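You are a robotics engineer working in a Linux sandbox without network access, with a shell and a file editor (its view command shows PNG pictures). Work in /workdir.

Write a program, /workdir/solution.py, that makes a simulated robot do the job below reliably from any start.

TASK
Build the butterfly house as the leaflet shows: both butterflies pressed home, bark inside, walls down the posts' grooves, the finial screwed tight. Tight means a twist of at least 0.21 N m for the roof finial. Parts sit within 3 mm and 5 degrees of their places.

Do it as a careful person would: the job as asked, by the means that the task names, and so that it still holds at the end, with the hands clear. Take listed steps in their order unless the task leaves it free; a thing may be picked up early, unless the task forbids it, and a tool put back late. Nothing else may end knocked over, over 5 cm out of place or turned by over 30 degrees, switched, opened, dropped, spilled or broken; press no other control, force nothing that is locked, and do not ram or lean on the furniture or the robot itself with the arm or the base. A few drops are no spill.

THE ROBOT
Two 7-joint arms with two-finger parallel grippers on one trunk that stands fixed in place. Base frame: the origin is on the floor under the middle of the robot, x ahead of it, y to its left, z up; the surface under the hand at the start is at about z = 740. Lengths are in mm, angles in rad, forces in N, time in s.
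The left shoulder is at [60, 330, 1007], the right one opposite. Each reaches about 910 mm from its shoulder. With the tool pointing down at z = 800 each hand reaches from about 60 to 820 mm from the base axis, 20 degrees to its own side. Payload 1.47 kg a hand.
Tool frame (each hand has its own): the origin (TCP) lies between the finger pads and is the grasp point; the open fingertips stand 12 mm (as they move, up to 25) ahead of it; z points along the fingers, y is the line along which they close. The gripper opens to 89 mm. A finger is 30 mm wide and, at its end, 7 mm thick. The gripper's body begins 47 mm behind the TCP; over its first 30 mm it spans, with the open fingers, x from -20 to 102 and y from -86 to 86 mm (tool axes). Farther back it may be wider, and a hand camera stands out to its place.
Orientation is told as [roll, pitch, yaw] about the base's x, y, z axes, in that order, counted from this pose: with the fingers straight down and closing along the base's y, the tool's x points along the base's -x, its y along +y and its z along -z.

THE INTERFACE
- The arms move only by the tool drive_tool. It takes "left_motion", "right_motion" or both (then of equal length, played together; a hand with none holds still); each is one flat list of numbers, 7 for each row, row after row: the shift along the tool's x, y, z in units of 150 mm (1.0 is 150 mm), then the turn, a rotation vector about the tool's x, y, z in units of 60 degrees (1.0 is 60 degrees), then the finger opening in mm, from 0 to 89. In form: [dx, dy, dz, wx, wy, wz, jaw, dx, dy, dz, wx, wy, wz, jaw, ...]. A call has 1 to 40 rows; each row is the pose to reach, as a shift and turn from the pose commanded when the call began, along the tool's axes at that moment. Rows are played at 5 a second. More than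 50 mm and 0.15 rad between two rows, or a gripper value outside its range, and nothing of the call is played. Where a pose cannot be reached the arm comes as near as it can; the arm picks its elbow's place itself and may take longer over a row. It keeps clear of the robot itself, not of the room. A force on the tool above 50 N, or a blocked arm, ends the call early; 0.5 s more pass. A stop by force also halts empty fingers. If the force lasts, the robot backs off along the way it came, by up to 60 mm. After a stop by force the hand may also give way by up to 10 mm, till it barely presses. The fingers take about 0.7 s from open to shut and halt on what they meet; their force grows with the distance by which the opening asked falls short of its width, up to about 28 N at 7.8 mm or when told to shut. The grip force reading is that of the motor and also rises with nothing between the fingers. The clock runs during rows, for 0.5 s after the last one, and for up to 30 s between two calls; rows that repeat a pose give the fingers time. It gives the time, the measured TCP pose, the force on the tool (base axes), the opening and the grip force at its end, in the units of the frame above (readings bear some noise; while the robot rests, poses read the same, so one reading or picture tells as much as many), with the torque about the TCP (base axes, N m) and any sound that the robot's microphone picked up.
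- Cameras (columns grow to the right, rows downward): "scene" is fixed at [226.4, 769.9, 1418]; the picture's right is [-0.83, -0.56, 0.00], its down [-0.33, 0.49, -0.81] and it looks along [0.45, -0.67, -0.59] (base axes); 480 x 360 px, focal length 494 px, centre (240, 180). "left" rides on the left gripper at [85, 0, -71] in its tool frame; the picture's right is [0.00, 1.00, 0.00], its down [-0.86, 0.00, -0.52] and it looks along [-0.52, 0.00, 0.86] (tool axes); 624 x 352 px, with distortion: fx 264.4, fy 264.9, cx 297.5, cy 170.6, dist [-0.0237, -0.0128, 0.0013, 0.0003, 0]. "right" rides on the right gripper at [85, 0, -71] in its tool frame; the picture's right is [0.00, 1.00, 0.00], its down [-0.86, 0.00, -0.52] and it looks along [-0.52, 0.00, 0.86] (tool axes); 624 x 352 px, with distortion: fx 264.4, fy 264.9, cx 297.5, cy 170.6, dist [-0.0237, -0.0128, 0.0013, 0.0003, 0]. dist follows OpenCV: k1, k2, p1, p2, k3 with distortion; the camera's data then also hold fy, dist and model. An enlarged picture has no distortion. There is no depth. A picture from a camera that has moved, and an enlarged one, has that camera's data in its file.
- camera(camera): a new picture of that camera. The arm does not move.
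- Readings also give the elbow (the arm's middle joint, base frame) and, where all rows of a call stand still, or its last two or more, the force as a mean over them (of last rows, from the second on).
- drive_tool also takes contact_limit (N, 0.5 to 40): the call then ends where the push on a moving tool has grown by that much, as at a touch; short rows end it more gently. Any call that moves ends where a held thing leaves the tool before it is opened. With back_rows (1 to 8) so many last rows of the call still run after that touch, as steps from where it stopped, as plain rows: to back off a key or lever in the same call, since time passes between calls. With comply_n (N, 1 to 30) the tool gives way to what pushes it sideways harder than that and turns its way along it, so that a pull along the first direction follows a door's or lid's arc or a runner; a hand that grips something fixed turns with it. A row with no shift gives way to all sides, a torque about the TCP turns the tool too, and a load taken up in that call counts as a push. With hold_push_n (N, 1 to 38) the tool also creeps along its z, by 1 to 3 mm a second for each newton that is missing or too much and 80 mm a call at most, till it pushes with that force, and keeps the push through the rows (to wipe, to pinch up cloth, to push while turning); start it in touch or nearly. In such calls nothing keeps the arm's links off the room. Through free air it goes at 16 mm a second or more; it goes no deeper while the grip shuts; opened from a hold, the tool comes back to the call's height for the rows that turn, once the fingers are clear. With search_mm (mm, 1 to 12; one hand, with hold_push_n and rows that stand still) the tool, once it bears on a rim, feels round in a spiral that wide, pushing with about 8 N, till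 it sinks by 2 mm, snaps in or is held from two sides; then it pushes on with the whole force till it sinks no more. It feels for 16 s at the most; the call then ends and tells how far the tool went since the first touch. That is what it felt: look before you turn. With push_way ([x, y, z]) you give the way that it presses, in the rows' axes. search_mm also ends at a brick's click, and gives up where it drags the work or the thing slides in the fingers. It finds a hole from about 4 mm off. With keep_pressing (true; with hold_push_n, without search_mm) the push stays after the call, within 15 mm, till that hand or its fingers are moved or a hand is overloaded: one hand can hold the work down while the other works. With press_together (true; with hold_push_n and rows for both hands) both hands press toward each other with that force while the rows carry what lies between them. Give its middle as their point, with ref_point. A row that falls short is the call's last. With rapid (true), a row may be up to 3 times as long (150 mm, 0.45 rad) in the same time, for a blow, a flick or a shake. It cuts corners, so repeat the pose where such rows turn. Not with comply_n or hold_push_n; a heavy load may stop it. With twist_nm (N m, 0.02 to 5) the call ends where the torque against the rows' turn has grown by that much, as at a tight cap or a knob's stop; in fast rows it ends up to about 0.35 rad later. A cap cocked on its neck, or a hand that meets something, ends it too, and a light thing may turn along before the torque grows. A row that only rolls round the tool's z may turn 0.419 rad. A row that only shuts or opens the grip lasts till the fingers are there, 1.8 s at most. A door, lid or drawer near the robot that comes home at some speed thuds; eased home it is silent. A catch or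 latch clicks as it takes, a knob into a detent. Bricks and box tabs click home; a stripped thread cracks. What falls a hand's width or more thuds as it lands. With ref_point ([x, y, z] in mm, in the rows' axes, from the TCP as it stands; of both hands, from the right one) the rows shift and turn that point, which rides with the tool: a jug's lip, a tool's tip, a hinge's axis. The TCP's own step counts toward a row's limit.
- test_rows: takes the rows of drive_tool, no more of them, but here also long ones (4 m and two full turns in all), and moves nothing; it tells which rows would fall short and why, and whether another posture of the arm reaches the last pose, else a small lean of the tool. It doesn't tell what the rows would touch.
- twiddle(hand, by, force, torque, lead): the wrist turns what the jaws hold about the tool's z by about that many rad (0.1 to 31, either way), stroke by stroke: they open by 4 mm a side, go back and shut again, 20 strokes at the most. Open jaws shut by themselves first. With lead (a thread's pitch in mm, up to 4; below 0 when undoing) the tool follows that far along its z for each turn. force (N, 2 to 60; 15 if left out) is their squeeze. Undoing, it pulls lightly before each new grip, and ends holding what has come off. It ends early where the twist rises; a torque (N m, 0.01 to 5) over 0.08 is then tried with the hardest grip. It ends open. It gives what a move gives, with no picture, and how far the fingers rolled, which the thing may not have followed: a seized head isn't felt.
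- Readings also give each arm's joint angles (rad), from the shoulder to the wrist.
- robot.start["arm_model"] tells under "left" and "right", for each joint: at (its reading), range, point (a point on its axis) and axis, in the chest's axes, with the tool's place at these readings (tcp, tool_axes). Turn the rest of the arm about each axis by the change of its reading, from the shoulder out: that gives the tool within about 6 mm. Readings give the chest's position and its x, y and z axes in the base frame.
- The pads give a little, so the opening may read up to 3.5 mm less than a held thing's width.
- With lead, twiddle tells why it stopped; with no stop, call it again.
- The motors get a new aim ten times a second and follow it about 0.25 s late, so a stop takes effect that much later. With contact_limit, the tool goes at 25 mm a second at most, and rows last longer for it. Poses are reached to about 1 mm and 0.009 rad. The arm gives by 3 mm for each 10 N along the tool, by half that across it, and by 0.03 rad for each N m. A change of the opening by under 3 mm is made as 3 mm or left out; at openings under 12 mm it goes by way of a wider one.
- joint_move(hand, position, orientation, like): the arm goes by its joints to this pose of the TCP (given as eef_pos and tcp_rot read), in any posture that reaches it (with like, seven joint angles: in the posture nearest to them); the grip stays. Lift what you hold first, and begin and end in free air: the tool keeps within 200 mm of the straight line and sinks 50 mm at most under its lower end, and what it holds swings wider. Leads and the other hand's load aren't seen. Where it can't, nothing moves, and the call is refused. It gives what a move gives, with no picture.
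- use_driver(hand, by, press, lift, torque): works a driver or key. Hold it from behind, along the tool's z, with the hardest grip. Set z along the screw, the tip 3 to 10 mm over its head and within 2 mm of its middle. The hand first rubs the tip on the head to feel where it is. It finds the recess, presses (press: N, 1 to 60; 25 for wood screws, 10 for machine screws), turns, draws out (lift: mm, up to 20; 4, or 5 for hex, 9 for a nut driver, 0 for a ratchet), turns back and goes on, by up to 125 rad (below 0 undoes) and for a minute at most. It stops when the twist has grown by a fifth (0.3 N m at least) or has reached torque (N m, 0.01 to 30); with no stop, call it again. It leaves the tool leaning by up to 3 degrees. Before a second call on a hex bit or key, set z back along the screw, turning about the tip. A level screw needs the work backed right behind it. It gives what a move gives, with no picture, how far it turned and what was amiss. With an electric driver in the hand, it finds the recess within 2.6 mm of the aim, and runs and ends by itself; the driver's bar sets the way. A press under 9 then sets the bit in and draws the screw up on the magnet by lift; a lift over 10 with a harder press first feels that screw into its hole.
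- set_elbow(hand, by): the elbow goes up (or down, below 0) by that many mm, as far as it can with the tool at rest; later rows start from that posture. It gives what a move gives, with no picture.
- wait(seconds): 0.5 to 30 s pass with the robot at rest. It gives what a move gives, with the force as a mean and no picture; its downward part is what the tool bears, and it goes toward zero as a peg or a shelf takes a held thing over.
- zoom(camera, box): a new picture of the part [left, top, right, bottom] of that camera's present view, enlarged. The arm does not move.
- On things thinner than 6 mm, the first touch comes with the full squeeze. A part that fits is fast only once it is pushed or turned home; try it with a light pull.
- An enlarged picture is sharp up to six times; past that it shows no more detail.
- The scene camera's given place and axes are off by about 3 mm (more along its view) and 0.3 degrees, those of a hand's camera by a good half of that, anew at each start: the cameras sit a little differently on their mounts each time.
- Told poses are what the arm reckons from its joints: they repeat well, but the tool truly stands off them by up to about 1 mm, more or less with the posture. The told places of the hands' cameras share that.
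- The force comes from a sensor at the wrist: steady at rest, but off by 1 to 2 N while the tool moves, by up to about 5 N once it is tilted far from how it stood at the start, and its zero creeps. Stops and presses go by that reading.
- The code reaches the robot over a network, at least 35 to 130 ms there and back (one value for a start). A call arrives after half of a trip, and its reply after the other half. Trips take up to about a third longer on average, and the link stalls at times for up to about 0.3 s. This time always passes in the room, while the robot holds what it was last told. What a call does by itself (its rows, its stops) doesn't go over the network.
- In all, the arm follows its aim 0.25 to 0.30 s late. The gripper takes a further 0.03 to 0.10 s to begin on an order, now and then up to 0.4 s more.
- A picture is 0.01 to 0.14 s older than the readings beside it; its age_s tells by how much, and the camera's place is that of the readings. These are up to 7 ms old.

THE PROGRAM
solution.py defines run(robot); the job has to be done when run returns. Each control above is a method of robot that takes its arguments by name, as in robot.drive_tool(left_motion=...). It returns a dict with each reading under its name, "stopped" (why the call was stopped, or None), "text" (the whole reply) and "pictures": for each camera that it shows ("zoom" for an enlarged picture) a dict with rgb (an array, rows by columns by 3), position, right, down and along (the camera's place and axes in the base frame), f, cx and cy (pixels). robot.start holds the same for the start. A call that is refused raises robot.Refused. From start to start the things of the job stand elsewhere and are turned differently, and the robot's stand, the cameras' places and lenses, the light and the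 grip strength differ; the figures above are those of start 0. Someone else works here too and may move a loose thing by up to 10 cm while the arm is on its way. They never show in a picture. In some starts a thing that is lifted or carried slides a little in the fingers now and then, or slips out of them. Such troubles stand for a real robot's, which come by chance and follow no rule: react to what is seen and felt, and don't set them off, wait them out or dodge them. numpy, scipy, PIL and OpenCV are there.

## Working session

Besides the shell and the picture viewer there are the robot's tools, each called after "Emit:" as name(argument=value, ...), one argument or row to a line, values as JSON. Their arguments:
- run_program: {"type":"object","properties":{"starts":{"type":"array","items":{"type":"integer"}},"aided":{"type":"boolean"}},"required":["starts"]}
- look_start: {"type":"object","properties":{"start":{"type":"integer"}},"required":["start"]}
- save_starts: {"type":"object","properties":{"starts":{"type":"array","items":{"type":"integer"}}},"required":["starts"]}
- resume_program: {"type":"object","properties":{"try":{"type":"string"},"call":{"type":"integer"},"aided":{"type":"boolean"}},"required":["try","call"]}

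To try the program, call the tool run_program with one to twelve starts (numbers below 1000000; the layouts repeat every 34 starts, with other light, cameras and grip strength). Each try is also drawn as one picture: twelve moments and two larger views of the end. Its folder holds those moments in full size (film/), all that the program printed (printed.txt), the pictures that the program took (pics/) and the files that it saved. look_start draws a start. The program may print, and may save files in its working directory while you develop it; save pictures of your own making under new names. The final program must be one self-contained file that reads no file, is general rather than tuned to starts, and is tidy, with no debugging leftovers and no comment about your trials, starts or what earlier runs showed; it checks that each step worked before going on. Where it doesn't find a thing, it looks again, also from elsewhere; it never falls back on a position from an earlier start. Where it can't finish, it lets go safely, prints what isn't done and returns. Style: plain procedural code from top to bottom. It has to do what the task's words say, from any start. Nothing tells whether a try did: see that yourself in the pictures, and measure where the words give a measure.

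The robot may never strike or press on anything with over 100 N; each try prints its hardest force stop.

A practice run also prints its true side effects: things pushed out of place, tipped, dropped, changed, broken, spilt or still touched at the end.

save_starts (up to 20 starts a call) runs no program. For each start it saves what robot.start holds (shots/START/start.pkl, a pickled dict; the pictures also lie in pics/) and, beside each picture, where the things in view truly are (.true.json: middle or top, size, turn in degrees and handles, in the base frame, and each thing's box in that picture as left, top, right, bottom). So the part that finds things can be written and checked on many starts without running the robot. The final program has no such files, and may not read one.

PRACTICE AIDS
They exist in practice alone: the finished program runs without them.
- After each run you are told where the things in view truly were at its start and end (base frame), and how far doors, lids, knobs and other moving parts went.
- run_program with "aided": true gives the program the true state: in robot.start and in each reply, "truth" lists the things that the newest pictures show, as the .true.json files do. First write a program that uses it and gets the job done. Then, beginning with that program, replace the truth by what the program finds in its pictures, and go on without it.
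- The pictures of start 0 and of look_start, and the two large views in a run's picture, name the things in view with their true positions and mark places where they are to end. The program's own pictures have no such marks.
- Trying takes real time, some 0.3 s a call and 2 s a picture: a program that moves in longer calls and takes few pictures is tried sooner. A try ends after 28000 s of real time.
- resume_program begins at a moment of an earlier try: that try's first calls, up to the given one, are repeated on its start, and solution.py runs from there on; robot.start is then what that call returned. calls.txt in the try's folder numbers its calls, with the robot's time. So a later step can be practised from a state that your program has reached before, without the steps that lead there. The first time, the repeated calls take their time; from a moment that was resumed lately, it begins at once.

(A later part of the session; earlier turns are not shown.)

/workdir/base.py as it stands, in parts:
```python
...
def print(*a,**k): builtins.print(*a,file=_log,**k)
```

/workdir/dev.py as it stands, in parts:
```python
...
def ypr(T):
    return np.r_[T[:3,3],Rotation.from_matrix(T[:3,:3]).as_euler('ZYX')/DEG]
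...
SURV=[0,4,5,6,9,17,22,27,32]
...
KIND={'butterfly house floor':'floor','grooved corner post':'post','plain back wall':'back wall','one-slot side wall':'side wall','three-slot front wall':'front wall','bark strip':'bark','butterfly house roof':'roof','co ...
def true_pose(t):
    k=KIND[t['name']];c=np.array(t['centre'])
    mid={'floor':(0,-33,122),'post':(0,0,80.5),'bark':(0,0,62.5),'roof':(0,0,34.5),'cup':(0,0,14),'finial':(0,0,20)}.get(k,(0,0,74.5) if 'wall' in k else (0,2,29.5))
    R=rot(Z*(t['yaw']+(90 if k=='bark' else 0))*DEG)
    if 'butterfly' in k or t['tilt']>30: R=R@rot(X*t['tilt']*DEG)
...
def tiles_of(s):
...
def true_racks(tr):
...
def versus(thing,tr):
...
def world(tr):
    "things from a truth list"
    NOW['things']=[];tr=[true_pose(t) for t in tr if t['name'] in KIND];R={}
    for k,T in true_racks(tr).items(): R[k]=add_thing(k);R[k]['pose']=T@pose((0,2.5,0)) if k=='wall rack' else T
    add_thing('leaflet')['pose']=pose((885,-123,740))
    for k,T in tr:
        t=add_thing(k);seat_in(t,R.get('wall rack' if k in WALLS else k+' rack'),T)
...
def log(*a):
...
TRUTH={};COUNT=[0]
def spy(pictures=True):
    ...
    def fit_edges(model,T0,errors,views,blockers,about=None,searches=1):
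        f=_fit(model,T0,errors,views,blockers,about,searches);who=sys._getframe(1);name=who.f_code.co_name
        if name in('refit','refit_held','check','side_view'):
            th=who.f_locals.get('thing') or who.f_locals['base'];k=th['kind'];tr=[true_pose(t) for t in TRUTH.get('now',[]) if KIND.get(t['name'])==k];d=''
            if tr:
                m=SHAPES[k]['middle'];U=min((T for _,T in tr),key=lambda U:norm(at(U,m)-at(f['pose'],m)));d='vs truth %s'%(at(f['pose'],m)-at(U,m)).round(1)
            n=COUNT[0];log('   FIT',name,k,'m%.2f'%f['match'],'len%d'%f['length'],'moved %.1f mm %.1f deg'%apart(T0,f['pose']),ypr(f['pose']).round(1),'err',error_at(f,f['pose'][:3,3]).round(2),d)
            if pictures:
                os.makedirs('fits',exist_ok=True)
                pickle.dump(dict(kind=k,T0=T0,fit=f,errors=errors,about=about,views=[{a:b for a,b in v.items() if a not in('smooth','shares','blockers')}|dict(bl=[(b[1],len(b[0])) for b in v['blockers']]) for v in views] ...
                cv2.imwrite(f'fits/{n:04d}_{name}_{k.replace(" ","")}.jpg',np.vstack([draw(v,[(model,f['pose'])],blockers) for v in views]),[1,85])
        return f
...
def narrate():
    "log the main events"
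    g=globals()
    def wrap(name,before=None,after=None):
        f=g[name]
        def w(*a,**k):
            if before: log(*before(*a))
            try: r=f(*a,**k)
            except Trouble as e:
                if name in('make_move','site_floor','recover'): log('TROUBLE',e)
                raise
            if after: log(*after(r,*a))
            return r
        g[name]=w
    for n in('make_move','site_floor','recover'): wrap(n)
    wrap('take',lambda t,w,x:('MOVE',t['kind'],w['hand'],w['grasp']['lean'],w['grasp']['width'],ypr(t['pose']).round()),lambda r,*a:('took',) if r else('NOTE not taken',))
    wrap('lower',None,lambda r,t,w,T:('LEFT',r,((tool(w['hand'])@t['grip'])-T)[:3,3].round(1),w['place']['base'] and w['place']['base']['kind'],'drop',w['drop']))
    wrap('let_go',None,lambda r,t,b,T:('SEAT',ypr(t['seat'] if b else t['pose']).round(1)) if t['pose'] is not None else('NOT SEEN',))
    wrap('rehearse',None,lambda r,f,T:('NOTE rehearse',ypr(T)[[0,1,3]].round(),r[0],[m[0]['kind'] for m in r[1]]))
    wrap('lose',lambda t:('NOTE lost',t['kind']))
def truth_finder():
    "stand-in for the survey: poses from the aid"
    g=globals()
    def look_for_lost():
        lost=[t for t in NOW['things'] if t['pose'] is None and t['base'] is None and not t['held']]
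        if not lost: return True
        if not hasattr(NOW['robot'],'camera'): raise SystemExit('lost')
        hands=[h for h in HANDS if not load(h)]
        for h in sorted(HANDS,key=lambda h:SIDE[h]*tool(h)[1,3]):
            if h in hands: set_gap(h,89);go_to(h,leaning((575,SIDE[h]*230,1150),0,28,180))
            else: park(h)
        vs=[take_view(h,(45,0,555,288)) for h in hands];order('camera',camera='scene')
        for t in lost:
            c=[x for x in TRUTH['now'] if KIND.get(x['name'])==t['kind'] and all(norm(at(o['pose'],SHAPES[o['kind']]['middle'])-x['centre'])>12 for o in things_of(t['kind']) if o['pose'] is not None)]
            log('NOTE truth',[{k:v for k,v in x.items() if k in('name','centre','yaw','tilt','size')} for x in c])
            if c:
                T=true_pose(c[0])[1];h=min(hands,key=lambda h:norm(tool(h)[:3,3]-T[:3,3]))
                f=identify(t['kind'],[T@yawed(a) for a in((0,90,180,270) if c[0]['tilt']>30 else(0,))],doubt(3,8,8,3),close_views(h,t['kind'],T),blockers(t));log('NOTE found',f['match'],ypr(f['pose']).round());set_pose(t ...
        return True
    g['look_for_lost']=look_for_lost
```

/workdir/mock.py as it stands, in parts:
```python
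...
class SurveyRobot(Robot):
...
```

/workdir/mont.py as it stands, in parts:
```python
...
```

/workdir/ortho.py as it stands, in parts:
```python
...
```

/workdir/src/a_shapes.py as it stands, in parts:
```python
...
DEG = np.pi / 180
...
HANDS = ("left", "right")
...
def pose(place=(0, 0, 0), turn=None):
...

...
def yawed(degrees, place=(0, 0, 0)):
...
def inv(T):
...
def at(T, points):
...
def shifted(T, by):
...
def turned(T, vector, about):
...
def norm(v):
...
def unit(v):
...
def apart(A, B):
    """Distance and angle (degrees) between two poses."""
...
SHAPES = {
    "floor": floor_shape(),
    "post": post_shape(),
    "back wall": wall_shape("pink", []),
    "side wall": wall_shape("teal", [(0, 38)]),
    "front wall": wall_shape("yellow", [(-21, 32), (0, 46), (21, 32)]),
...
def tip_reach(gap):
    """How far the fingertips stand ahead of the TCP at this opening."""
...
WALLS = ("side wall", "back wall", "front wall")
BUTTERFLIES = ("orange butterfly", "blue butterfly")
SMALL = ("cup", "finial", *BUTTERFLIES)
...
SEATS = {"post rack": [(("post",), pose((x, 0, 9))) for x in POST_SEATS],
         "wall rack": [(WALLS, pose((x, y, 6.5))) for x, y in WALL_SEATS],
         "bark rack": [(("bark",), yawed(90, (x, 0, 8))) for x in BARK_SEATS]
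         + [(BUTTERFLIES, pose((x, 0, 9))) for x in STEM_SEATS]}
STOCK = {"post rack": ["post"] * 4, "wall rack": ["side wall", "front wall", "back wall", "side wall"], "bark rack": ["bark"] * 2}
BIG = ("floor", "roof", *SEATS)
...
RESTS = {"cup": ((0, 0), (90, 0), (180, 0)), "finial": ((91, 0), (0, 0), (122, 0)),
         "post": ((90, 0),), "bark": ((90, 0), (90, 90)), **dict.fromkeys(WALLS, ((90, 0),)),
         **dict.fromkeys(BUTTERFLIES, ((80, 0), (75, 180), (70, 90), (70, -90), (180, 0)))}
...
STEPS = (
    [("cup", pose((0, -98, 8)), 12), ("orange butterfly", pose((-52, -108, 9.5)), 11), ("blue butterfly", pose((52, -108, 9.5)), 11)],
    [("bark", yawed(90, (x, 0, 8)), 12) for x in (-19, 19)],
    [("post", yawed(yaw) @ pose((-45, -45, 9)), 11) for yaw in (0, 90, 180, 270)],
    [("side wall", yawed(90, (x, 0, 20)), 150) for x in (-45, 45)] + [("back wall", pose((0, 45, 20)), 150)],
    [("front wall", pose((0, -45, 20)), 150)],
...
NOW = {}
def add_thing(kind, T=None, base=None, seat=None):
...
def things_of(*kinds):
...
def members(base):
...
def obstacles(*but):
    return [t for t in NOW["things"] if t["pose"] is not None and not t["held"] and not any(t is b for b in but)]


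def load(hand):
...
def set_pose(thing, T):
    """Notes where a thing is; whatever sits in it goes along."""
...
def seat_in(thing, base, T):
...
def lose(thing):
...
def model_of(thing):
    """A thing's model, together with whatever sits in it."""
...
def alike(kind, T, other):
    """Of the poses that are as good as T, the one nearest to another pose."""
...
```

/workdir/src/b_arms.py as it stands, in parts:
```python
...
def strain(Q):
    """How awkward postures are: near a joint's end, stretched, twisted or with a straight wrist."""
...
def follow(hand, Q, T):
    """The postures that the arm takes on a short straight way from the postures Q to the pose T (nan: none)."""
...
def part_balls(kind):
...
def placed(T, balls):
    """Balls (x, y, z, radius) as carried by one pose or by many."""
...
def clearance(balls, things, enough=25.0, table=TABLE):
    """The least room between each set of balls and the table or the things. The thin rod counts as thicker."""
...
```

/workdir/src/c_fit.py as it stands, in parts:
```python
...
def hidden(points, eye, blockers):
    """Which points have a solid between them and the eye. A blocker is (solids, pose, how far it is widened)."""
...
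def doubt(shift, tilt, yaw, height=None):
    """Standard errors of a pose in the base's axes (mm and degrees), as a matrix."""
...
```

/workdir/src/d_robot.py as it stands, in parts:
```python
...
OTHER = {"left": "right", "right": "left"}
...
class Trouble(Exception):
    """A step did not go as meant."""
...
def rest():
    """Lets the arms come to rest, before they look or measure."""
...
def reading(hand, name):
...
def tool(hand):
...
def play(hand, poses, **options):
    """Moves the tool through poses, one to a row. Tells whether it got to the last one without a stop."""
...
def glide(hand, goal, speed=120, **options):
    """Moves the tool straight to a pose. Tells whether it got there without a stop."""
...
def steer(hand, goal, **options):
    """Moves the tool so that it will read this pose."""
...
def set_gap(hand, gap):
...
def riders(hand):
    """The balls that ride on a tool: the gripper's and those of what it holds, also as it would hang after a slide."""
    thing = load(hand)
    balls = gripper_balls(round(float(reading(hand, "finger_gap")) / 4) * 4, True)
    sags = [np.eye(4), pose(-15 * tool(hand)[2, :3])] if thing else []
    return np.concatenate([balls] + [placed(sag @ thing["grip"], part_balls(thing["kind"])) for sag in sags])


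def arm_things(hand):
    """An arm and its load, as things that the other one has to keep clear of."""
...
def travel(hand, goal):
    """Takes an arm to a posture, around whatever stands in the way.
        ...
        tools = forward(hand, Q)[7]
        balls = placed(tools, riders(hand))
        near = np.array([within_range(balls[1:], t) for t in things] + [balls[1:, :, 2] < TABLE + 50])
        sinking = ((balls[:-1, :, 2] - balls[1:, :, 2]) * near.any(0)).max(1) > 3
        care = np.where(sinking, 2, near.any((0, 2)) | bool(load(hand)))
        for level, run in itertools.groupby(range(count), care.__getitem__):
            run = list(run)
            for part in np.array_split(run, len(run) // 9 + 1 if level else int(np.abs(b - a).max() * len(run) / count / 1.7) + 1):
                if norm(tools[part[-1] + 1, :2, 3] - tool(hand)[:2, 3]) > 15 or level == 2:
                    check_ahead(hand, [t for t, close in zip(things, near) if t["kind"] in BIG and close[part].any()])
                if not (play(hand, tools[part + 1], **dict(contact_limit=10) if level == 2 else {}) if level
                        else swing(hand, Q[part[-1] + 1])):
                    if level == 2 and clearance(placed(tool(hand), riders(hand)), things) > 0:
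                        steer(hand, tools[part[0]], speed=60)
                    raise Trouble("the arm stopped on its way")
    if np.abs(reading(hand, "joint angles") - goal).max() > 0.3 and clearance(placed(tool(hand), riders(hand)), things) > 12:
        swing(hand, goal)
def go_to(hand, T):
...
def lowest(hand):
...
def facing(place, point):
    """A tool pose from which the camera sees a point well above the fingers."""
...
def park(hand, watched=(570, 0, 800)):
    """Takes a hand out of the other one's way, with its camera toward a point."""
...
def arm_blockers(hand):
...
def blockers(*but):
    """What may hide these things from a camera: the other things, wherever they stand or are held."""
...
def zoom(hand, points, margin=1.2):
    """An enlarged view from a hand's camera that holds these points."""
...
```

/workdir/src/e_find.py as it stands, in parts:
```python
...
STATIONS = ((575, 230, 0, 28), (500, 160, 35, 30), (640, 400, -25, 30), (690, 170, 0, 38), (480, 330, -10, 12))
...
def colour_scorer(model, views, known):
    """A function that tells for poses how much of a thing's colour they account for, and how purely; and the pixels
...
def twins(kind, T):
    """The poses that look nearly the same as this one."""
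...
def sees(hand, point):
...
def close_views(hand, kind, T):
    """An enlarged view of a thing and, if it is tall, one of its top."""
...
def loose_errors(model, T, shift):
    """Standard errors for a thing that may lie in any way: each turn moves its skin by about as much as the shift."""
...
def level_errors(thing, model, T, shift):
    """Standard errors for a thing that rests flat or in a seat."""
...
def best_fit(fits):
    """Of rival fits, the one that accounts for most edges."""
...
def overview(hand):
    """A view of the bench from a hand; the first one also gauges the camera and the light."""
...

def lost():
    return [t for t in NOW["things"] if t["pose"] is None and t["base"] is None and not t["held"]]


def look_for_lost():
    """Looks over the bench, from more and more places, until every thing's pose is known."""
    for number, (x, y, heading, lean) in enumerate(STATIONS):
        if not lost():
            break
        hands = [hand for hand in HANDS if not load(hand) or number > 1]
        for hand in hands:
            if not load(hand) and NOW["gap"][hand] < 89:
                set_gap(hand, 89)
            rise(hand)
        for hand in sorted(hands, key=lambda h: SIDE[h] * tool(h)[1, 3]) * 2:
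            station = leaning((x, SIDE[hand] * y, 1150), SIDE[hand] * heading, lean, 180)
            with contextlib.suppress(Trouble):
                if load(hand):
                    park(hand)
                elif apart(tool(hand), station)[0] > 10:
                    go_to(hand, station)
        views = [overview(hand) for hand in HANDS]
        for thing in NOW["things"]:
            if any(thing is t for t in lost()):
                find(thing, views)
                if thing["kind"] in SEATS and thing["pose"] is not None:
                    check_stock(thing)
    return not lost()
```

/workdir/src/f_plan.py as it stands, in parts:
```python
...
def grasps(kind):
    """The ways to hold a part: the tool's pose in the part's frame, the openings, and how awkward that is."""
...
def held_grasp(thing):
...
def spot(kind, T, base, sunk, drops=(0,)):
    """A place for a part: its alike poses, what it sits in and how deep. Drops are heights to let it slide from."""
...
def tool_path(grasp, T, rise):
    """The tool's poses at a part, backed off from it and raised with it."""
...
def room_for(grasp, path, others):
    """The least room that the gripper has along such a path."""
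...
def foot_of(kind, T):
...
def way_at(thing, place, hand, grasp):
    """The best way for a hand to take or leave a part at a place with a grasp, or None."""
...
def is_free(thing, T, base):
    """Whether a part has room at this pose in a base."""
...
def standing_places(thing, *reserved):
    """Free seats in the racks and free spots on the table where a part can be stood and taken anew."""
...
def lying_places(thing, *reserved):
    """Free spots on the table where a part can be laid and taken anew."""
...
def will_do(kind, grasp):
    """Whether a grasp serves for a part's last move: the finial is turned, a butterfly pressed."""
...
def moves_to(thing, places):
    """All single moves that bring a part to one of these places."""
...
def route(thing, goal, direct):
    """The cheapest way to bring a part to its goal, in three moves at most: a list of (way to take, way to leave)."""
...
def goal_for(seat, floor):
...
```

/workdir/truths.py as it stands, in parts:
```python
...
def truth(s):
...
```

```bash
cd /workdir && cat >> src/e_find.py <<'E'


# ---------------------------------------------------------------- keeping track of things

def at_rest(thing):
    """A thing's noted pose, made to agree with what it rests on; and whether it rests flat or in a seat."""
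    T = thing["pose"]
    if thing["base"]:
        return at_rest(thing["base"])[0] @ thing["seat"], True
    height = at(T, SHAPES[thing["kind"]]["corners"])[:, 2].min() - TABLE
    tilt = np.arccos(T[2, 2].clip(-1, 1)) / DEG
    if abs(height) < 5 and tilt < 3:
        return yawed(np.arctan2(T[1, 0], T[0, 0]) / DEG, (T[0, 3], T[1, 3], TABLE)), True
    if abs(height) < 4 and any(abs(tilt - rest[0]) < 4 for rest in RESTS.get(thing["kind"], ())):
        return shifted(T, -height * Z), True
    return T, False


def fit_anew(thing, views, shifts):
    """The best fit of a thing near its noted pose, of those that are tried with these standard errors."""
    model, known = model_of(thing), blockers(thing, *members(thing))
    T, flat = at_rest(thing)
    fits = []
    for shift in shifts:
        if not fits or fits[0]["match"] < 0.8:
            errors = level_errors(thing, model, T, shift) if flat else loose_errors(model, T, shift)
            fits.append(fit_edges(model, T, errors, views, known, searches=2))
    return max(fits, key=lambda fit: fit["match"] + 0.03 * (fit is fits[0]))


def refit(thing, views):
    """Notes a thing's pose anew. Tells whether it is there."""
    fit = fit_anew(thing, views, (2, 6))
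    if fit["match"] > 0.5:
        seat_in(thing, thing["base"], fit["pose"])
    return fit["match"] > 0.5


def is_gone(thing, hands):
    """Whether a thing has left its noted place, as far as these hands can see. A small shift is just noted."""
    gone = False
    for hand in hands:
        if sees(hand, at(thing["pose"], SHAPES[thing["kind"]]["skin"].mean(0))):
            fit = fit_anew(thing, close_views(hand, thing["kind"], thing["pose"])[:1], (3,))
            if fit["length"] > 200 and fit["match"] > 0.5:
                if not thing["base"] and apart(fit["pose"], thing["pose"])[0] > 6:
                    set_pose(thing, fit["pose"])
                return False
            gone = gone or fit["length"] > 300 and fit["match"] < (0.3 if thing["base"] else 0.45)
    return gone


def check_ahead(hand, things):
    for thing in things:
        if is_gone(thing, (OTHER[hand], hand)):
            lose(thing)
            raise Trouble(f"the {thing['kind']} is not where it was")
E
python3 - <<'E'
p='/workdir/src/e_find.py';s=open(p).read()
s=s.replace('''    """Looks over the bench, from more and more places, until every thing's pose is known."""
    for number, (x, y, heading, lean) in enumerate(STATIONS):
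        if not lost():
            break
''','''    """Checks what is known, then looks over the bench from more and more places until every thing is found."""
    for number, (x, y, heading, lean) in enumerate(STATIONS):
        if number and not lost():
            break
''')
s=s.replace('''        views = [overview(hand) for hand in HANDS]
        for thing in NOW["things"]:
''','''        views = [overview(hand) for hand in HANDS]
        for thing in NOW["things"] if number == 0 else ():
            if thing["pose"] is not None and not (thing["held"] or thing["kind"] == "leaflet" or is_fixed(thing)):
                if is_gone(thing, sorted(HANDS, key=lambda hand: norm((tool(hand) - thing["pose"])[:3, 3]))):
                    lose(thing)
        for thing in NOW["things"]:
''')
s=s.replace('''def lost():
''','''def is_fixed(thing):
    return thing["done"] and thing["kind"] in ("finial", *BUTTERFLIES)


def lost():
''')
open(p,'w').write(s)
p='/workdir/src/d_robot.py';s=open(p).read()
s=s.replace('''    sags = [np.eye(4), pose(-15 * tool(hand)[2, :3])] if thing else []
    return np.concatenate([balls] + [placed(sag @ thing["grip"], part_balls(thing["kind"])) for sag in sags])
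''','''    if thing is None:
        return balls
    parts = [(thing["grip"], thing), (shifted(thing["grip"], -15 * tool(hand)[2, :3]), thing)]
    parts += [(thing["grip"] @ t["seat"], t) for t in members(thing)]
    return np.concatenate([balls] + [placed(T, part_balls(t["kind"])) for T, t in parts])
''')
s=s.replace('''                if norm(tools[part[-1] + 1, :2, 3] - tool(hand)[:2, 3]) > 15 or level == 2:''','''                if norm(tools[part[-1] + 1, :2, 3] - tool(hand)[:2, 3]) > 30:''')
open(p,'w').write(s)
p='/workdir/src/a_shapes.py';s=open(p).read()
s=s.replace('''    return [t for t in NOW["things"] if t["pose"] is not None and not t["held"] and not any(t is b for b in but)]''','''    return [t for t in NOW["things"] if t["pose"] is not None and not (t["base"] or t)["held"] and not t["held"]
            and not any(t is b for b in but)]''')
open(p,'w').write(s)
E
cat > src/g_hands.py <<'E'


# ---------------------------------------------------------------- taking and leaving a part

# Where a hand looks from at the rod, as the part that it holds will hide it; along the tool's axes.
PEEKS = {"roof": ((0, 140, 5), (0, -140, 5)), "finial": ((0, 0, -15),)}
ROD_END = list(itertools.product((-25, 25), (-25, 25), (205, 250)))
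GIVE = 0.3


def refit_held(thing, views):
    """Fits the pose of a part in the fingers, in which it may have slid or swung. Tells whether it is there."""
    U, known = tool(thing["held"]), blockers(thing)
    axes, pads = np.kron(np.eye(2), U[:3, :3]), at(U, (0, 0, 12))
    down = U[2, 1] * U[:3, 1] - Z
    best = None
    for wider, slide, swung in ((1, 0, 0), (4, 0, 0), (4, 9, 0), (4, 18, 0), (4, 0, 15), (4, 0, -15), (4, 0, 32), (4, 0, -32)):
        if best is None or best["match"] < (0.65 if swung else 0.8 if slide else 0.9):
            errors = axes @ np.diag([1.5 * wider, 1, 1.5 * wider, 0.7 * DEG, 2 * wider * DEG, 1.5 * DEG])
            T = shifted(turned(U @ thing["grip"], swung * DEG * U[:3, 1], pads), slide * down)
            fit = fit_edges(SHAPES[thing["kind"]], T, errors, views, known, pads, 2)
            best = fit if best is None or fit["match"] > best["match"] + 0.02 and fit["length"] > best["length"] / 2 else best
    if best["match"] > 0.45:
        thing["grip"] = inv(U) @ best["pose"]
    return best["match"] > 0.45


def trim(hand, goal, point):
    """Steers the tool until a point that it carries is where it would be with the tool at this pose."""
    for _ in range(3):
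        steer(hand, goal, speed=25, contact_limit=6)
        rest()
        if norm((at(tool(hand), point) - at(goal, point))[:2]) < 0.5:
            break


def holds(hand, width):
    return abs(float(reading(hand, "finger_gap")) - width) < 3.5


def check_grip(thing):
    if not holds(thing["held"], thing["grasp"]["width"]):
        lose(thing)
        raise Trouble(f"the {thing['kind']} slipped out of the fingers")


def check_base(base, views):
    if not refit(base, views):
        lose(base)
        raise Trouble(f"the {base['kind']} is not where it was")


def look_closely(thing, hand):
    """Notes a part's pose anew, and that of what it sits in, from a hand that is near it."""
    kind, base = thing["kind"], thing["base"]
    views = close_views(hand, kind, thing["pose"])
    if base:
        refit(base, views[:1] + [zoom(hand, at(base["pose"], SHAPES[base["kind"]]["corners"][:8]), 1.1)])
    elif not at_rest(thing)[1] and sees(OTHER[hand], thing["pose"][:3, 3]):
        views = close_views(OTHER[hand], kind, thing["pose"])[:1] + views
    if not refit(thing, views):
        lose(thing)
        raise Trouble(f"the {kind} is not where it was")
    return views


def take(thing, way, watched):
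    """Looks at a part from close by, grips it and lifts it. Tells whether it was still where the plan had it."""
    hand, grasp, kind = way["hand"], way["grasp"], thing["kind"]
    park(OTHER[hand], (watched + thing["pose"][:3, 3]) / 2)
    set_gap(hand, grasp["open"])
    travel(hand, way["postures"][1])
    views = look_closely(thing, hand)
    rivals = twins(kind, thing["pose"]) if kind not in BIG else []
    if len(rivals) > 1:
        fits = [fit_edges(SHAPES[kind], T, doubt(1, 1, 1), views, blockers(thing), searches=1) for T in rivals]
        if best_fit(fits)["match"] > fits[0]["match"] + 0.04:
            seat_in(thing, thing["base"], best_fit(fits)["pose"])
            return False
    T = alike(kind, thing["pose"], way["pose"])
    there, back, raised = path = tool_path(grasp, T, way["place"]["sunk"] + RISE)
    distance, angle = apart(back, tool(hand))
    if distance > 15 or angle > 12 or room_for(grasp, path, obstacles(thing, *members(thing))) < -1.2:
        return False
    steer(hand, back, speed=60)
    rest()
    arrived = steer(hand, there, contact_limit=5)
    if arrived or apart(tool(hand), there)[0] < 2.5:
        set_gap(hand, 0)
    if NOW["gap"][hand] or not holds(hand, grasp["width"]):
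        set_gap(hand, grasp["open"])
        glide(hand, back)
        thing["failed"] += ((hand, grasp["number"]),)
        raise Trouble(f"the fingers did not get hold of the {kind}")
    thing.update(held=hand, grip=inv(tool(hand)) @ T, grasp=grasp, base=None)
    glide(hand, raised, speed=60)
    check_grip(thing)
    return True


def watch(hand, points):
    """Takes a free hand to where its camera sees these points best, across the other camera's line of sight."""
    middle, known = points.mean(0), blockers(load(OTHER[hand])) + arm_blockers(OTHER[hand])
    across = unit(at(tool(OTHER[hand]), CAMERA[:3, 3]) - middle)

    def merit(T):
        eye = at(T, CAMERA[:3, 3])
        return (1 - hidden(points, eye, known).mean()) * min(1, 1.3 * norm(np.cross(unit(eye - middle), across)))

    stands = [facing((x, SIDE[hand] * y, 1120), middle) for x, y in ((420, 490), (640, 380), (330, 260), (680, 170), (500, 100))]
    now = merit(tool(hand)) * (unit(middle - tool(hand)[:3, 3]) @ (tool(hand) @ CAMERA)[:3, 2] > 0.92)
    for T in sorted(stands, key=merit, reverse=True):
        if now > 0.7 or merit(T) < now + 0.15:
            break
        if clearance(placed(T, riders(hand)), obstacles() + arm_things(OTHER[hand]), 60.0) > 50:
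            with contextlib.suppress(Trouble):
                go_to(hand, T)
                break


def side_view(hand, base, points):
    """A view of a seat from the other hand, its camera's place set right by what the seat is in."""
    view = zoom(hand, points, 1.3)
    fit = fit_edges(model_of(base), base["pose"], doubt(2.5, 0.25, 0.25), [view], blockers(base, *members(base)), points.mean(0), 2)
    if fit["match"] < 0.5 or fit["length"] < 200:
        return []
    from_base = view["from base"] @ fit["pose"] @ inv(base["pose"])
    return [dict(view, eye=inv(from_base)[:3, 3], **{"from base": from_base})]


def line_up(thing, way, seat):
    """Brings a held part right over its seat, by sight. Returns the seat's pose."""
    hand, kind, base, sunk = way["hand"], thing["kind"], way["place"]["base"], way["place"]["sunk"]
    for _ in range(4):
        rest()
        check_grip(thing)
        now = tool(hand) @ thing["grip"]
        foot = foot_of(kind, now)
        joint = np.r_[foot, foot - (20 * Z if not base else (now - base["pose"] @ seat)[2, 3] * Z - (sunk - 5) * Z)]
        views = [zoom(hand, np.r_[joint, at(now, SHAPES[kind]["corners"])], 1.15)]
        if base:
            if SHAPES[kind]["size"] > 100:
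                views.append(zoom(hand, joint, 1.4))
            if kind not in PEEKS:
                check_base(base, views + [zoom(hand, at(base["pose"], SHAPES[base["kind"]]["corners"][:8]), 1.1)])
            watch(OTHER[hand], np.r_[foot, foot + 15 * Z, foot - 9 * Z])
            views += [dict(view, stand=views[0]["stand"]) for view in side_view(OTHER[hand], base, joint)]
        if not refit_held(thing, views):
            raise Trouble(f"the {kind} does not sit in the fingers as it should")
        now = tool(hand) @ thing["grip"]
        T = alike(kind, base["pose"] @ seat if base else seat, now)
        hover = shifted(T, (sunk + 10) * Z)
        distance, angle = apart(hover, now)
        path = tool_path(held_grasp(thing), shifted(T, way["drop"] * Z), sunk + RISE - way["drop"])
        if distance > RISE + 30 or angle > 25 or room_for(held_grasp(thing), path, obstacles()) < -1.5:
            raise Trouble(f"the {kind} has to be brought to its place anew")
        if distance < 4 and angle < 2:
            return T
        steer(hand, hover @ inv(thing["grip"]), speed=25, contact_limit=6)
        if not base:
            return T
    raise Trouble(f"the {kind} could not be lined up")


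def press(hand, force, rows=5):
    """Pushes straight down with a force."""
    play(hand, [NOW["aim"][hand]] * rows, hold_push_n=force, push_way=(-tool(hand)[2, :3]).tolist())


def push_felt(hand):
    rest()
    return reading(hand, "ft_force")[2]


def lower(thing, way, T):
    """Lowers a held part into its seat; where it meets the rim, it tries again a little to the side."""
    hand, sunk, drop = way["hand"], way["place"]["sunk"], way["drop"]
    unloaded = push_felt(hand)

    def move(height, aside, **options):
        return steer(hand, shifted(T, (*aside, height)) @ inv(thing["grip"]), **options)

    def offset():
        return (tool(hand) @ thing["grip"] - T)[:3, 3]

    if not sunk:
        move(-6, (0, 0), speed=10, contact_limit=3)
    else:
        sight, rim = unit((T[:3, 3] - at(tool(hand), CAMERA[:3, 3]))[:2]), sunk
        inside = sunk - (2.5 if thing["kind"] == "finial" else 5)
        for along, across in ((0, 0), (1.2, 0), (-1.2, 0), (0.5, 1.2), (-0.5, -1.2), (2.4, 0), (-2.4, 0)):
            aside = along * sight + across * sight[::-1] * (-1, 1)
            trim(hand, shifted(T, (*aside, rim + 3)) @ inv(thing["grip"]), thing["grip"][:3, 3])
            move(sunk - 7, aside, speed=6, contact_limit=3)
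            check_grip(thing)
            if offset()[2] > inside:
                press(hand, 6)
            if offset()[2] < inside:
                break
            rim = max(sunk, offset()[2])
            move(rim + 3, offset()[:2], speed=25)
        else:
            return False
        if thing["kind"] == "finial":
            return True
        if offset()[2] > drop + 12:
            move(drop + 6, offset()[:2], contact_limit=5)
        move(drop or -1.5, offset()[:2], speed=8, contact_limit=4)
        for _ in range(3):
            if offset()[2] > drop + 3:
                press(hand, 8)
    check_grip(thing)
    push = push_felt(hand) - unloaded
    if push > 4:
        glide(hand, shifted(NOW["aim"][hand], GIVE * (push - 2) * Z))
    return offset()[2] < drop + (40 if drop else 6)


def let_go(thing, base, T):
    """Opens the fingers, draws them back and looks where the part has come to rest."""
    hand, kind = thing["held"], thing["kind"]
    height = (tool(hand) @ thing["grip"] - T)[2, 3]
    set_gap(hand, thing["grasp"]["open"])
    seat_in(thing, base, T)
    glide(hand, NOW["aim"][hand] @ pose((0, 0, -BACK_OFF)), speed=80)
    if kind in WALLS and base and base["kind"] == "floor":
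        views = close_views(hand, kind, T)
        refit(base, views)
        fits = [fit_edges(SHAPES[kind], shifted(thing["pose"], k * height * Z), doubt(0.7, 0.3, 0.5, 5), views, blockers(thing),
                          searches=2) for k in (0, 0.5, 1)]
        fit = max(fits, key=lambda fit: fit["match"] + 0.05 * (fit is fits[0]))
        if fit["match"] < 0.4:
            lose(thing)
            raise Trouble(f"the {kind} is not in its grooves")
        seat_in(thing, base, fit["pose"])
    elif not is_fixed(thing):
        look_closely(thing, hand)


def carry(thing, way):
    """Carries a held part to a place and lowers it. Returns its pose there."""
    hand, kind, base, height = way["hand"], thing["kind"], way["place"]["base"], way["place"]["sunk"] + RISE
    seat = inv(base["pose"]) @ way["pose"] if base else way["pose"]
    hover = shifted(way["pose"], height * Z) @ inv(thing["grip"])
    peeks = PEEKS.get(kind) if base else None
    arms = np.concatenate([follow(hand, way["postures"][2:], hover @ pose(peek)) for peek in peeks or [(0, 0, 0)]])
    if not np.isfinite(arms).any():
        raise Trouble(f"the {kind} cannot be brought there as it is held")
    travel(hand, arms[np.nan_to_num(strain(arms) + arms[:, 0] * 0, nan=np.inf, posinf=99).argmin()])
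    if peeks:
        check_base(base, [zoom(hand, at(base["pose"], corners), 1.2) for corners in (model_of(base)["corners"], ROD_END)])
        steer(hand, shifted(alike(kind, base["pose"] @ seat, way["pose"]), height * Z) @ inv(thing["grip"]), speed=80)
    T = line_up(thing, way, seat)
    NOW["heard"] = ""
    if not lower(thing, way, T):
        steer(hand, shifted(T, height * Z) @ inv(thing["grip"]), speed=60)
        thing["failed"] += ((hand, thing["grasp"]["number"]),)
        raise Trouble(f"the {kind} would not go in")
    return T


def put_down(thing):
    """Lowers a held part on to a free spot of the table, however it hangs, and lets go."""
    hand = thing["held"]
    start, others = tool(hand), obstacles() + arm_things(OTHER[hand])
    height = start[2, 3] - lowest(hand) + TABLE + 20
    poses = np.array([pose((x, y, height), start[:3, :3]) for x in range(470, 760, 25) for y in range(-450, 451, 25)])
    balls = placed(poses, riders(hand)[::3])
    merit = clearance(balls, others, 70.0, -np.inf) - norm(poses[:, :3, 3] - start[:3, 3]) / 10 - 99 * (balls[..., 0].min(1) < 380)
    for T in poses[np.argsort(-merit)[:40:4]]:
        with contextlib.suppress(Trouble):
            go_to(hand, T)
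            break
    steer(hand, shifted(tool(hand), (TABLE - 25 - lowest(hand)) * Z), speed=15, contact_limit=4)
    set_gap(hand, thing["grasp"]["open"])
    lose(thing)
    glide(hand, NOW["aim"][hand] @ pose((0, 0, -BACK_OFF)), speed=60)


def push_home(thing, home, top, force):
    """Pushes on a part's top with the shut fingertips, until it snaps in or the force is reached.

    Returns how far the part then stands above its home."""
    finger = dict(tool=pose((0, 0, top + tip_reach(0)), DOWN), width=0, open=0, cost=0, number=None)
    seat, above = inv(thing["pose"]) @ home, max(0, (thing["pose"] - home)[2, 3])
    ways = [way_at(thing, dict(poses=[home @ yawed(turn)], base=None, sunk=above + 10, drops=(0,)), hand, finger)
            for turn in range(0, 360, 30) for hand in HANDS]
    way = min(filter(None, ways), default=None,
              key=lambda way: way["cost"] + norm(way["postures"][2] - reading(way["hand"], "joint angles")))
    if way is None:
        raise Trouble(f"no hand can press on the {thing['kind']}")
    hand, floor = way["hand"], thing["base"]
    seat = inv(floor["pose"]) @ way["pose"] @ finger["tool"]
    park(OTHER[hand], home[:3, 3])
    set_gap(hand, 0)
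    travel(hand, way["postures"][2])
    check_base(floor, [zoom(hand, at(floor["pose"], SHAPES["floor"]["corners"][:8]), 1.1)])
    there = floor["pose"] @ seat
    steer(hand, shifted(there, (above + 12) * Z), contact_limit=5)
    unloaded, NOW["heard"] = push_felt(hand), ""
    steer(hand, shifted(there, -4 * Z), speed=12, contact_limit=3)
    for _ in range(14):
        snapped = "snap" in NOW["heard"]
        if push_felt(hand) - unloaded > force - 5:
            break
        glide(hand, shifted(NOW["aim"][hand], -5 * GIVE * Z))
        if snapped:
            break
    above = (tool(hand) - there)[2, 3]
    steer(hand, shifted(there, (max(0, above) + BACK_OFF) * Z), speed=80)
    return above
E
cat > src/h_build.py <<'E'


# ---------------------------------------------------------------- the job

TIGHT = 0.3


def open_seats(step, floor):
    return [seat for seat in step if not any(t["done"] and norm((t["seat"] - seat[1])[:3, 3]) < 8 for t in members(floor))]


def is_over(thing, seat, floor):
    """Whether a part is in this seat of the floor, though it may still have to be sent home."""
    kind, middle = thing["kind"], SHAPES[thing["kind"]]["middle"]
    if thing["base"] is not floor or kind != seat[0]:
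        return False
    home = alike(kind, seat[1], thing["seat"])
    x, y, z = at(thing["seat"], middle) - at(home, middle)
    aside, above = (5, 125) if kind in WALLS else {"finial": (5, 14), "roof": (4, 4.5)}.get(kind, (2.5, 4.5))
    return np.hypot(x, y) < aside and z < above and apart(home, thing["seat"])[1] < (8 if kind == "finial" else 4)


def note_done(thing, seat, floor):
    seat_in(thing, floor, floor["pose"] @ alike(seat[0], seat[1], inv(floor["pose"]) @ thing["pose"]))
    thing["done"] = True


def next_route(seats, floor):
    """The part to move next, its seat and its route. Parts that can go straight to a seat come first."""
    held = [t for t in NOW["things"] if t["held"]]
    for direct in (True, False):
        for seat in seats:
            routes = [(thing, seat, route(thing, goal_for(seat, floor), direct)) for thing in held or things_of(seat[0])
                      if thing["kind"] == seat[0] and not thing["done"] and thing["pose"] is not None
                      and is_free(thing, floor["pose"] @ seat[1], floor)]
            routes = [r for r in routes if r[2]]
            if routes:
                return min(routes, key=lambda r: sum(map(cost, r[2])))
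    return None


def in_the_way(floor, T):
    """The small parts that lie where the floor would."""
    return [t for t in obstacles(floor) if t["kind"] in SMALL and t["base"] is None
            and clearance(placed(t["pose"], part_balls(t["kind"])), [dict(floor, pose=T)], 20.0, -np.inf) < 14]


def move_aside(thing, reserved):
    """The best move that puts a part out of the way, if it can be so that it is ready for its last move."""
    last = [(hand, grasp) for hand in HANDS for grasp in grasps(thing["kind"]) if will_do(thing["kind"], grasp)]
    places = standing_places(thing, reserved)
    ready = [place for place in places if any(way_at(thing, place, *hold) for hold in last)]
    return min(moves_to(thing, ready) or moves_to(thing, places + lying_places(thing, reserved)), key=cost, default=None)


def rehearse(floor, T):
    """Plans the job with the floor at this pose. Returns how many seats would stay open, and the moves that lay it there."""
    saved, moves, missed = [dict(t) for t in NOW["things"]], [], 0
    for thing in in_the_way(floor, T) + [floor] if T is not floor["pose"] else ():
        move = move_aside(thing, dict(floor, pose=T)) if thing is not floor \
            else min(moves_to(floor, [spot("floor", T, None, 0)]), key=cost, default=None)
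        if move is None:
            missed = np.inf
            break
        moves.append((thing, *move))
        seat_in(thing, move[1]["place"]["base"], move[1]["pose"])
    for step in STEPS if not missed else ():
        while found := next_route(open_seats(step, floor), floor):
            set_pose(found[0], T @ found[1][1])
            note_done(*found[:2], floor)
        missed += len(open_seats(step, floor))
    for thing, state in zip(NOW["things"], saved):
        thing.update(state)
    return missed, moves


def floor_spots(floor):
    """Spots for the floor, those first at which both hands can work well."""
    outline = part_balls("floor")[part_balls("floor")[:, 2] > 15][::3]
    grid = np.array(list(itertools.product(range(490, 620, 10), range(-200, 221, 15), range(-180, 180, 10))))
    poses = np.array([yawed(yaw, (x, y, TABLE)) for x, y, yaw in grid])
    balls, others = placed(poses, outline), obstacles(floor, *members(floor))
    room = clearance(balls, [t for t in others if t["kind"] not in SMALL], 70.0, -np.inf)
    costs = np.abs(grid[:, 0] - 530) / 25 + np.abs(np.abs(grid[:, 2]) - 90) / 20 + 60 / room.clip(1) \
        + norm(poses[:, :3, 3] - floor["pose"][:3, 3]) / 150 + norm(poses[:, :3, 0] - floor["pose"][:3, 0]) / 3
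    for thing in others:
        if thing["kind"] in SMALL:
            costs += 1.5 * (clearance(balls, [thing], 20.0, -np.inf) < 15)
    costs[(room < 10) | (balls[..., 0].min(1) < 410)] = np.inf
    while np.isfinite(costs.min()):
        best = poses[costs.argmin()]
        yield best
        costs[(norm(poses[:, :3, 3] - best[:3, 3]) < 35) & (poses[:, :3, 0] @ best[:3, 0] > 0.93)] = np.inf


def site_floor(floor):
    """Lays the floor where the hands can reach all of the house."""
    missed, moves = rehearse(floor, floor["pose"])
    best = (missed + 0.5 * (floor["pose"][0, 3] > 595 and "site" not in NOW), moves)
    for T in itertools.islice(floor_spots(floor), 12):
        if best[0] > 0:
            best = min(best, rehearse(floor, T), key=lambda option: option[0])
    for thing, pick, drop in best[1]:
        if not take(thing, pick, drop["pose"][:3, 3]):
            return
        let_go(thing, drop["place"]["base"], carry(thing, drop))
        if apart(thing["pose"], drop["pose"])[0] > 12:
            return
    NOW["site"] = floor["pose"]


def screw_on(thing):
    """Turns the finial down the rod until it is tight."""
    raise NotImplementedError


def send_home(thing, seat, floor):
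    """Presses a part that is in its seat all the way down."""
    kind, home = thing["kind"], floor["pose"] @ alike(seat[0], seat[1], thing["seat"])
    if kind in BUTTERFLIES:
        if push_home(thing, home, 55.5, 44) > 1.5 and "snap" not in NOW["heard"]:
            raise Trouble(f"the {kind} did not snap in")
    elif kind in WALLS and (thing["pose"] - home)[2, 3] > 2.5:
        if push_home(thing, home, 149, 15) > 2.5:
            raise Trouble(f"the {kind} sticks in its grooves")
    note_done(thing, seat, floor)


def make_move(seats, floor):
    """Takes one part one move nearer to its seat."""
    for thing, seat in itertools.product(members(floor), seats):
        if not thing["done"] and thing["kind"] != "finial" and is_over(thing, seat, floor):
            return send_home(thing, seat, floor)
    found = next_route(seats, floor)
    if found is None:
        NOW.pop("site")
        for thing in NOW["things"]:
            thing["failed"] = ()
        raise Trouble("no part can be brought to its seat")
    thing, seat, ((pick, drop), *later) = found
    if thing["held"]:
        park(OTHER[thing["held"]], drop["pose"][:3, 3])
    elif not take(thing, pick, drop["pose"][:3, 3] + drop["place"]["sunk"] * Z):
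        return
    T = carry(thing, drop)
    if not later and thing["kind"] == "finial":
        screw_on(thing)
    thing["done"] = not later and (thing["kind"] == "finial" or thing["kind"] in BUTTERFLIES and "snap" in NOW["heard"])
    let_go(thing, drop["place"]["base"], T)


def work_on(seats, floor, troubles):
    """Makes the next move, after clearing up what the last troubles have left."""
    for thing in filter(None, map(load, HANDS)):
        check_grip(thing)
        thing["pose"] = tool(thing["held"]) @ thing["grip"]
    if (troubles or lost()) and not look_for_lost() and any(t["kind"] in ("floor", *(s[0] for s in seats)) for t in lost()):
        raise Trouble("not found: " + ", ".join(t["kind"] for t in lost()))
    sited = "site" in NOW and apart(NOW["site"], floor["pose"])[0] < 15
    for thing in filter(None, map(load, HANDS)):
        if "site" not in NOW or troubles > 3:
            return put_down(thing)
    if sited or any(map(load, HANDS)):
        make_move(seats, floor)
    else:
        site_floor(floor)


def build():
    """Works through the leaflet, for as long as it gets on."""
    floor, troubles, idle, most = things_of("floor")[0], 0, 0, 0
    while idle < 16 and (seats := next(filter(None, (open_seats(step, floor) for step in STEPS)), None)):
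        try:
            work_on(seats, floor, troubles)
            troubles = 0
        except Trouble as trouble:
            print(f"{trouble}; trying again")
            troubles += 1
        done = sum(t["done"] for t in NOW["things"])
        idle, most = (idle + 1) * (done <= most), max(done, most)


def begin(robot):
    NOW.clear()
    NOW.update(robot=robot, read=dict(robot.start), things=[], heard="", wood={}, gauged=set(), **{"at rest": True})
    NOW.update(aim={hand: tool(hand) for hand in HANDS}, gap=dict.fromkeys(HANDS, 89), mount=dict.fromkeys(HANDS, np.zeros(3)))
    add_thing("leaflet", pose((868, 0, TABLE)))
    add_thing("floor")
    for kind, stock in STOCK.items():
        rack = add_thing(kind)
        for part, (_, seat) in zip(stock, SEATS[kind]):
            add_thing(part, None, rack, seat)
    for kind in ("roof", *BUTTERFLIES, "cup", "finial"):
        add_thing(kind)
E
python3 - <<'E'
p='/workdir/dev.py';s=open(p).read()
s=s.replace("add_thing('leaflet')['pose']=pose((885,-123,740))","add_thing('leaflet',pose((868,0,740)))")
s=s.replace("if name in('refit','refit_held','check','side_view'):","if name=='<listcomp>' or name=='<genexpr>': who=sys._getframe(2);name=who.f_code.co_name\n        if name=='fit_anew': who=sys._getframe(2);name=who.f_code.co_name\n        if name in('refit','refit_held','is_gone','side_view','let_go'):")
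s=s.replace("if name in('make_move','site_floor','recover'): log('TROUBLE',e)","if name=='work_on': log('TROUBLE',e)")
s=s.replace("for n in('make_move','site_floor','recover'): wrap(n)","wrap('work_on');wrap('put_down',lambda t:('NOTE put down',t['kind']));wrap('push_home',None,lambda r,t,*a:('PUSHED',t['kind'],round(r,1),NOW['heard']));wrap('note_done',None,None)\n    wrap('travel',None,lambda r,h,q:('   travelled, posture off %.2f'%np.abs(reading(h,'joint angles')-q).max(),));wrap('settle_in',None,lambda r,t,T:('NOTE found',t['kind'],ypr(T).round(),t['base'] and t['base']['kind'],'vs truth %.1f mm %.1f deg'%versus(t,[true_pose(x) for x in TRUTH.get('now',[]) if x['name'] in KIND])))")
s=s[:s.index('def truth_finder')]
open(p,'w').write(s)
E
cat t5.py
```

```text
import dev,mock
from dev import *
dev.STATIONS=STATIONS[:1]
_id=dev.identify
def ident(kind,poses,*a):
    t=time.time();f=_id(kind,poses,*a);d=versus(dict(kind=kind,pose=f['pose']),tr)
    LOG.append(f"{kind[:6]}{'R' if 'rack' in kind else ''} m{f['match']:.2f} c{f['colour']:.2f} ({d[0]:.0f},{d[1]:.0f})"+('!!' if d[0]>4 or d[1]>4 else ''));return f
dev.identify=ident
for s in map(int,sys.argv[1:]) if sys.argv[1:] else SURV:
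    r=mock.SurveyRobot(s);begin(r);tr=tiles_of(s)[1];tr=tr+list(true_racks(tr).items());LOG=[]
    for k in ALL: add_thing(k)
    t=time.time();look_for_lost()
    print(s,'%.0fs'%(time.time()-t),r.zooms,'LOST',[t['kind'] for t in NOW['things'] if t['pose'] is None],'; '.join(LOG))
    pickle.dump(NOW['things'],open(f'tmp/things{s}.pkl','wb'))
```

```bash
cd /workdir && python3 - <<'E'
p='/workdir/src/h_build.py';s=open(p).read()
s=s.replace('''        if best[0] > 0:
''','''        if best[0] > 0 and not things_of("roof")[0]["done"]:
''')
open(p,'w').write(s)
E
cat > t5.py <<'E'
"offline survey"
import dev,mock
from dev import *
dev.STATIONS=STATIONS[:1]
_bf=dev.best_fit;_hc=dev.has_its_colour
def bf(fits):
    f=_bf(fits);who=sys._getframe(1);th=who.f_locals['thing'];kind=th['kind'];d=versus(dict(kind=kind,pose=f['pose']),tr)
    sc=who.f_locals.get('here');sc='s%.2f'%sc[-1][0] if sc else ''
    LOG.append(f"{kind[:4]}{'R' if 'rack' in kind else ''} {sc}m{f['match']:.2f}"+(f"({d[0]:.0f},{d[1]:.0f})!!" if d[0]>4 or d[1]>4 else ''));return f
def hc(thing,T,views,known):
    r=_hc(thing,T,views,known);LOG[-1]+='c%.2f'%colour_scorer(SHAPES[thing['kind']],views,known)[0](T[None])[1][0]+('' if r else 'X');return r
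dev.best_fit=bf;dev.has_its_colour=hc
for s in map(int,sys.argv[1:]) if sys.argv[1:] else SURV:
    r=mock.SurveyRobot(s);begin(r);tr=tiles_of(s)[1];tr=tr+list(true_racks(tr).items());LOG=[]
    t=time.time();look_for_lost()
    print(s,'%.0fs'%(time.time()-t),r.zooms,'LOST',[t['kind'] for t in lost()],'; '.join(LOG),flush=True)
    pickle.dump(NOW['things'],open(f'tmp/things{s}.pkl','wb'))
E
cat > t6.py <<'E'
"offline siting and routes; caches the sited world"
import dev
from dev import *
from truths import truth
for s in map(int,sys.argv[1:]):
    world(truth(s));fl=things_of('floor')[0];t0=time.time();out=[]
    m,mv=rehearse(fl,fl['pose']);best=(m+.5*(fl['pose'][0,3]>595),mv,fl['pose']);out.append(m)
    for T in itertools.islice(floor_spots(fl),12):
        if best[0]>0:
            r=rehearse(fl,T);out.append(r[0]);best=min(best,(*r,T),key=lambda o:o[0])
    for t,a,b in best[1]: seat_in(t,b['place']['base'],b['pose'])
    pickle.dump(NOW['things'],open(f'tmp/sited{s}.pkl','wb'))
    o=[]
    for step in STEPS:
        while found:=next_route(open_seats(step,fl),fl):
            t,seat,r=found;set_pose(t,fl['pose']@seat[1]);note_done(t,seat,fl)
            o.append(seat[0][:2]+':'+'>'.join(a['hand'][0]+str(a['grasp']['lean']) for a,b in r))
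        o+=[x[0].upper() for x in open_seats(step,fl)]
    print(s,'%.0fs'%(time.time()-t0),out,ypr(best[2])[[0,1,3]].round().astype(int),[m[0]['kind'][:3] for m in best[1]],' '.join(x for x in o if '>' in x or x.isupper() or int(x.split(':')[1][1:])>22),flush=True)
E
export OMP_NUM_THREADS=1; (timeout 500 python3 t6.py 0 1 2 3 2>&1 | tail -8) & timeout 500 python3 t5.py 0 4 5 2>&1 | tail -12; wait
```

```text
    t=time.time();look_for_lost()
                  ~~~~~~~~~~~~~^^
  File "/workdir/src/e_find.py", line 279, in look_for_lost
    rise(hand)
    ~~~~^^^^^^
  File "/workdir/src/d_robot.py", line 162, in rise
    travel(hand, q[0])
    ~~~~~~^^^^^^^^^^^^
  File "/workdir/src/d_robot.py", line 117, in travel
    unknown = [dict(kind="haze", pose=np.eye(4))] * (bool(lost()) and lowest(hand) > ABOVE_ALL - 15)
              ~~~~~~~~~~~~~~~~~~~~~~~~~~~~~~~~~~~~^~~~~~~~~~~~~~~~~~~~~~~~~~~~~~~~~~~~~~~~~~~~~~~~~~
TypeError: can't multiply sequence by non-int of type 'numpy.bool'
0 18s [0] [540  76 115] [] or:r60>l20 bl:r40>l20 ba:r35 ba:r0>l35 fi:r45>r0
1 33s [5, 0] [550  70 -90] ['fin', 'flo'] or:r60>r0 bl:r40>r0 ba:r50 ba:l35 ba:l20>l0 fi:l45>l0
2 93s [5, 1, 2, 1, 1, 1, 0] [530 -50 120] ['cup', 'flo'] or:r60>r0 bl:r40>r0 ba:r35 ba:r35 si:r70 si:l40 fr:l20>l0 fi:r45>r0
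3 22s [0] [528 125  84] [] or:r40>r0 bl:r40>l0 ba:r35 ba:r0>l45 fi:r45>l0
```

```bash
cd /workdir && sed -i 's/unknown = \[dict(kind="haze", pose=np.eye(4))\] \* (bool(lost()) and lowest(hand) > ABOVE_ALL - 15)/unknown = [dict(kind="haze", pose=np.eye(4))] if lost() and lowest(hand) > ABOVE_ALL - 15 else []/' src/d_robot.py; export OMP_NUM_THREADS=1; (nohup python3 t6.py $(seq 4 33) > tmp/t6.txt 2>&1 &) ; timeout 560 python3 t5.py 0 4 5 2>&1 | tail -12
```

```text
0 22s 32 LOST ['post rack'] floo s1.54m0.92c0.88; postR s0.23m0.30(498,4)!!; postR s0.23m0.16(239,19)!!; wallR s0.43m0.77c0.60; side m0.83c0.62; fron m0.82c0.50; back m0.87c0.78; side m0.79c0.74; barkR s0.62m0.87c0.40; bark m0.94c0.69; bark m0.86c0.73; roof s1.35m0.83c0.87; oran s0.26m0.79c0.61; blue s0.28m0.77c0.50; cup s0.65m0.83c0.51; fini s0.56m0.72c0.73
4 22s 32 LOST ['post rack'] floo s1.62m0.89c0.90; postR s0.32m0.24(194,10)!!; postR s0.30m0.29(586,24)!!; wallR s0.52m0.70c0.63; side m0.78c0.70; fron m0.73(4,1)!!c0.24; back m0.73c0.71; side m0.77c0.69; barkR s0.61m0.83c0.40; bark m0.90c0.65; bark m0.78c0.55; roof s1.28m0.87c0.89; oran s0.34m0.81c0.51; blue s0.24m0.53(11,26)!!c0.53; cup s0.39m0.83c0.70; fini s0.42m0.77c0.74
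5 32s 39 LOST ['post', 'wall rack'] floo s1.59m0.93c0.89; postR s0.28m0.26(455,19)!!; postR s0.22m0.86c0.21; post m0.93c0.59; post m0.93c0.59; post m0.91c0.17; post m0.89c0.01X; post s0.84m0.07(220,120)!!; post s0.83m0.05(204,130)!!; wallR s0.40m0.20(18,6)!!; barkR s0.67m0.84c0.39; bark m0.83c0.61; bark m0.75c0.63; roof s1.35m0.86c0.88; oran s0.28m0.77c0.58; blue s0.59m0.85c0.46; cup s0.73m0.84c0.67; fini s0.75m0.75c0.75
```

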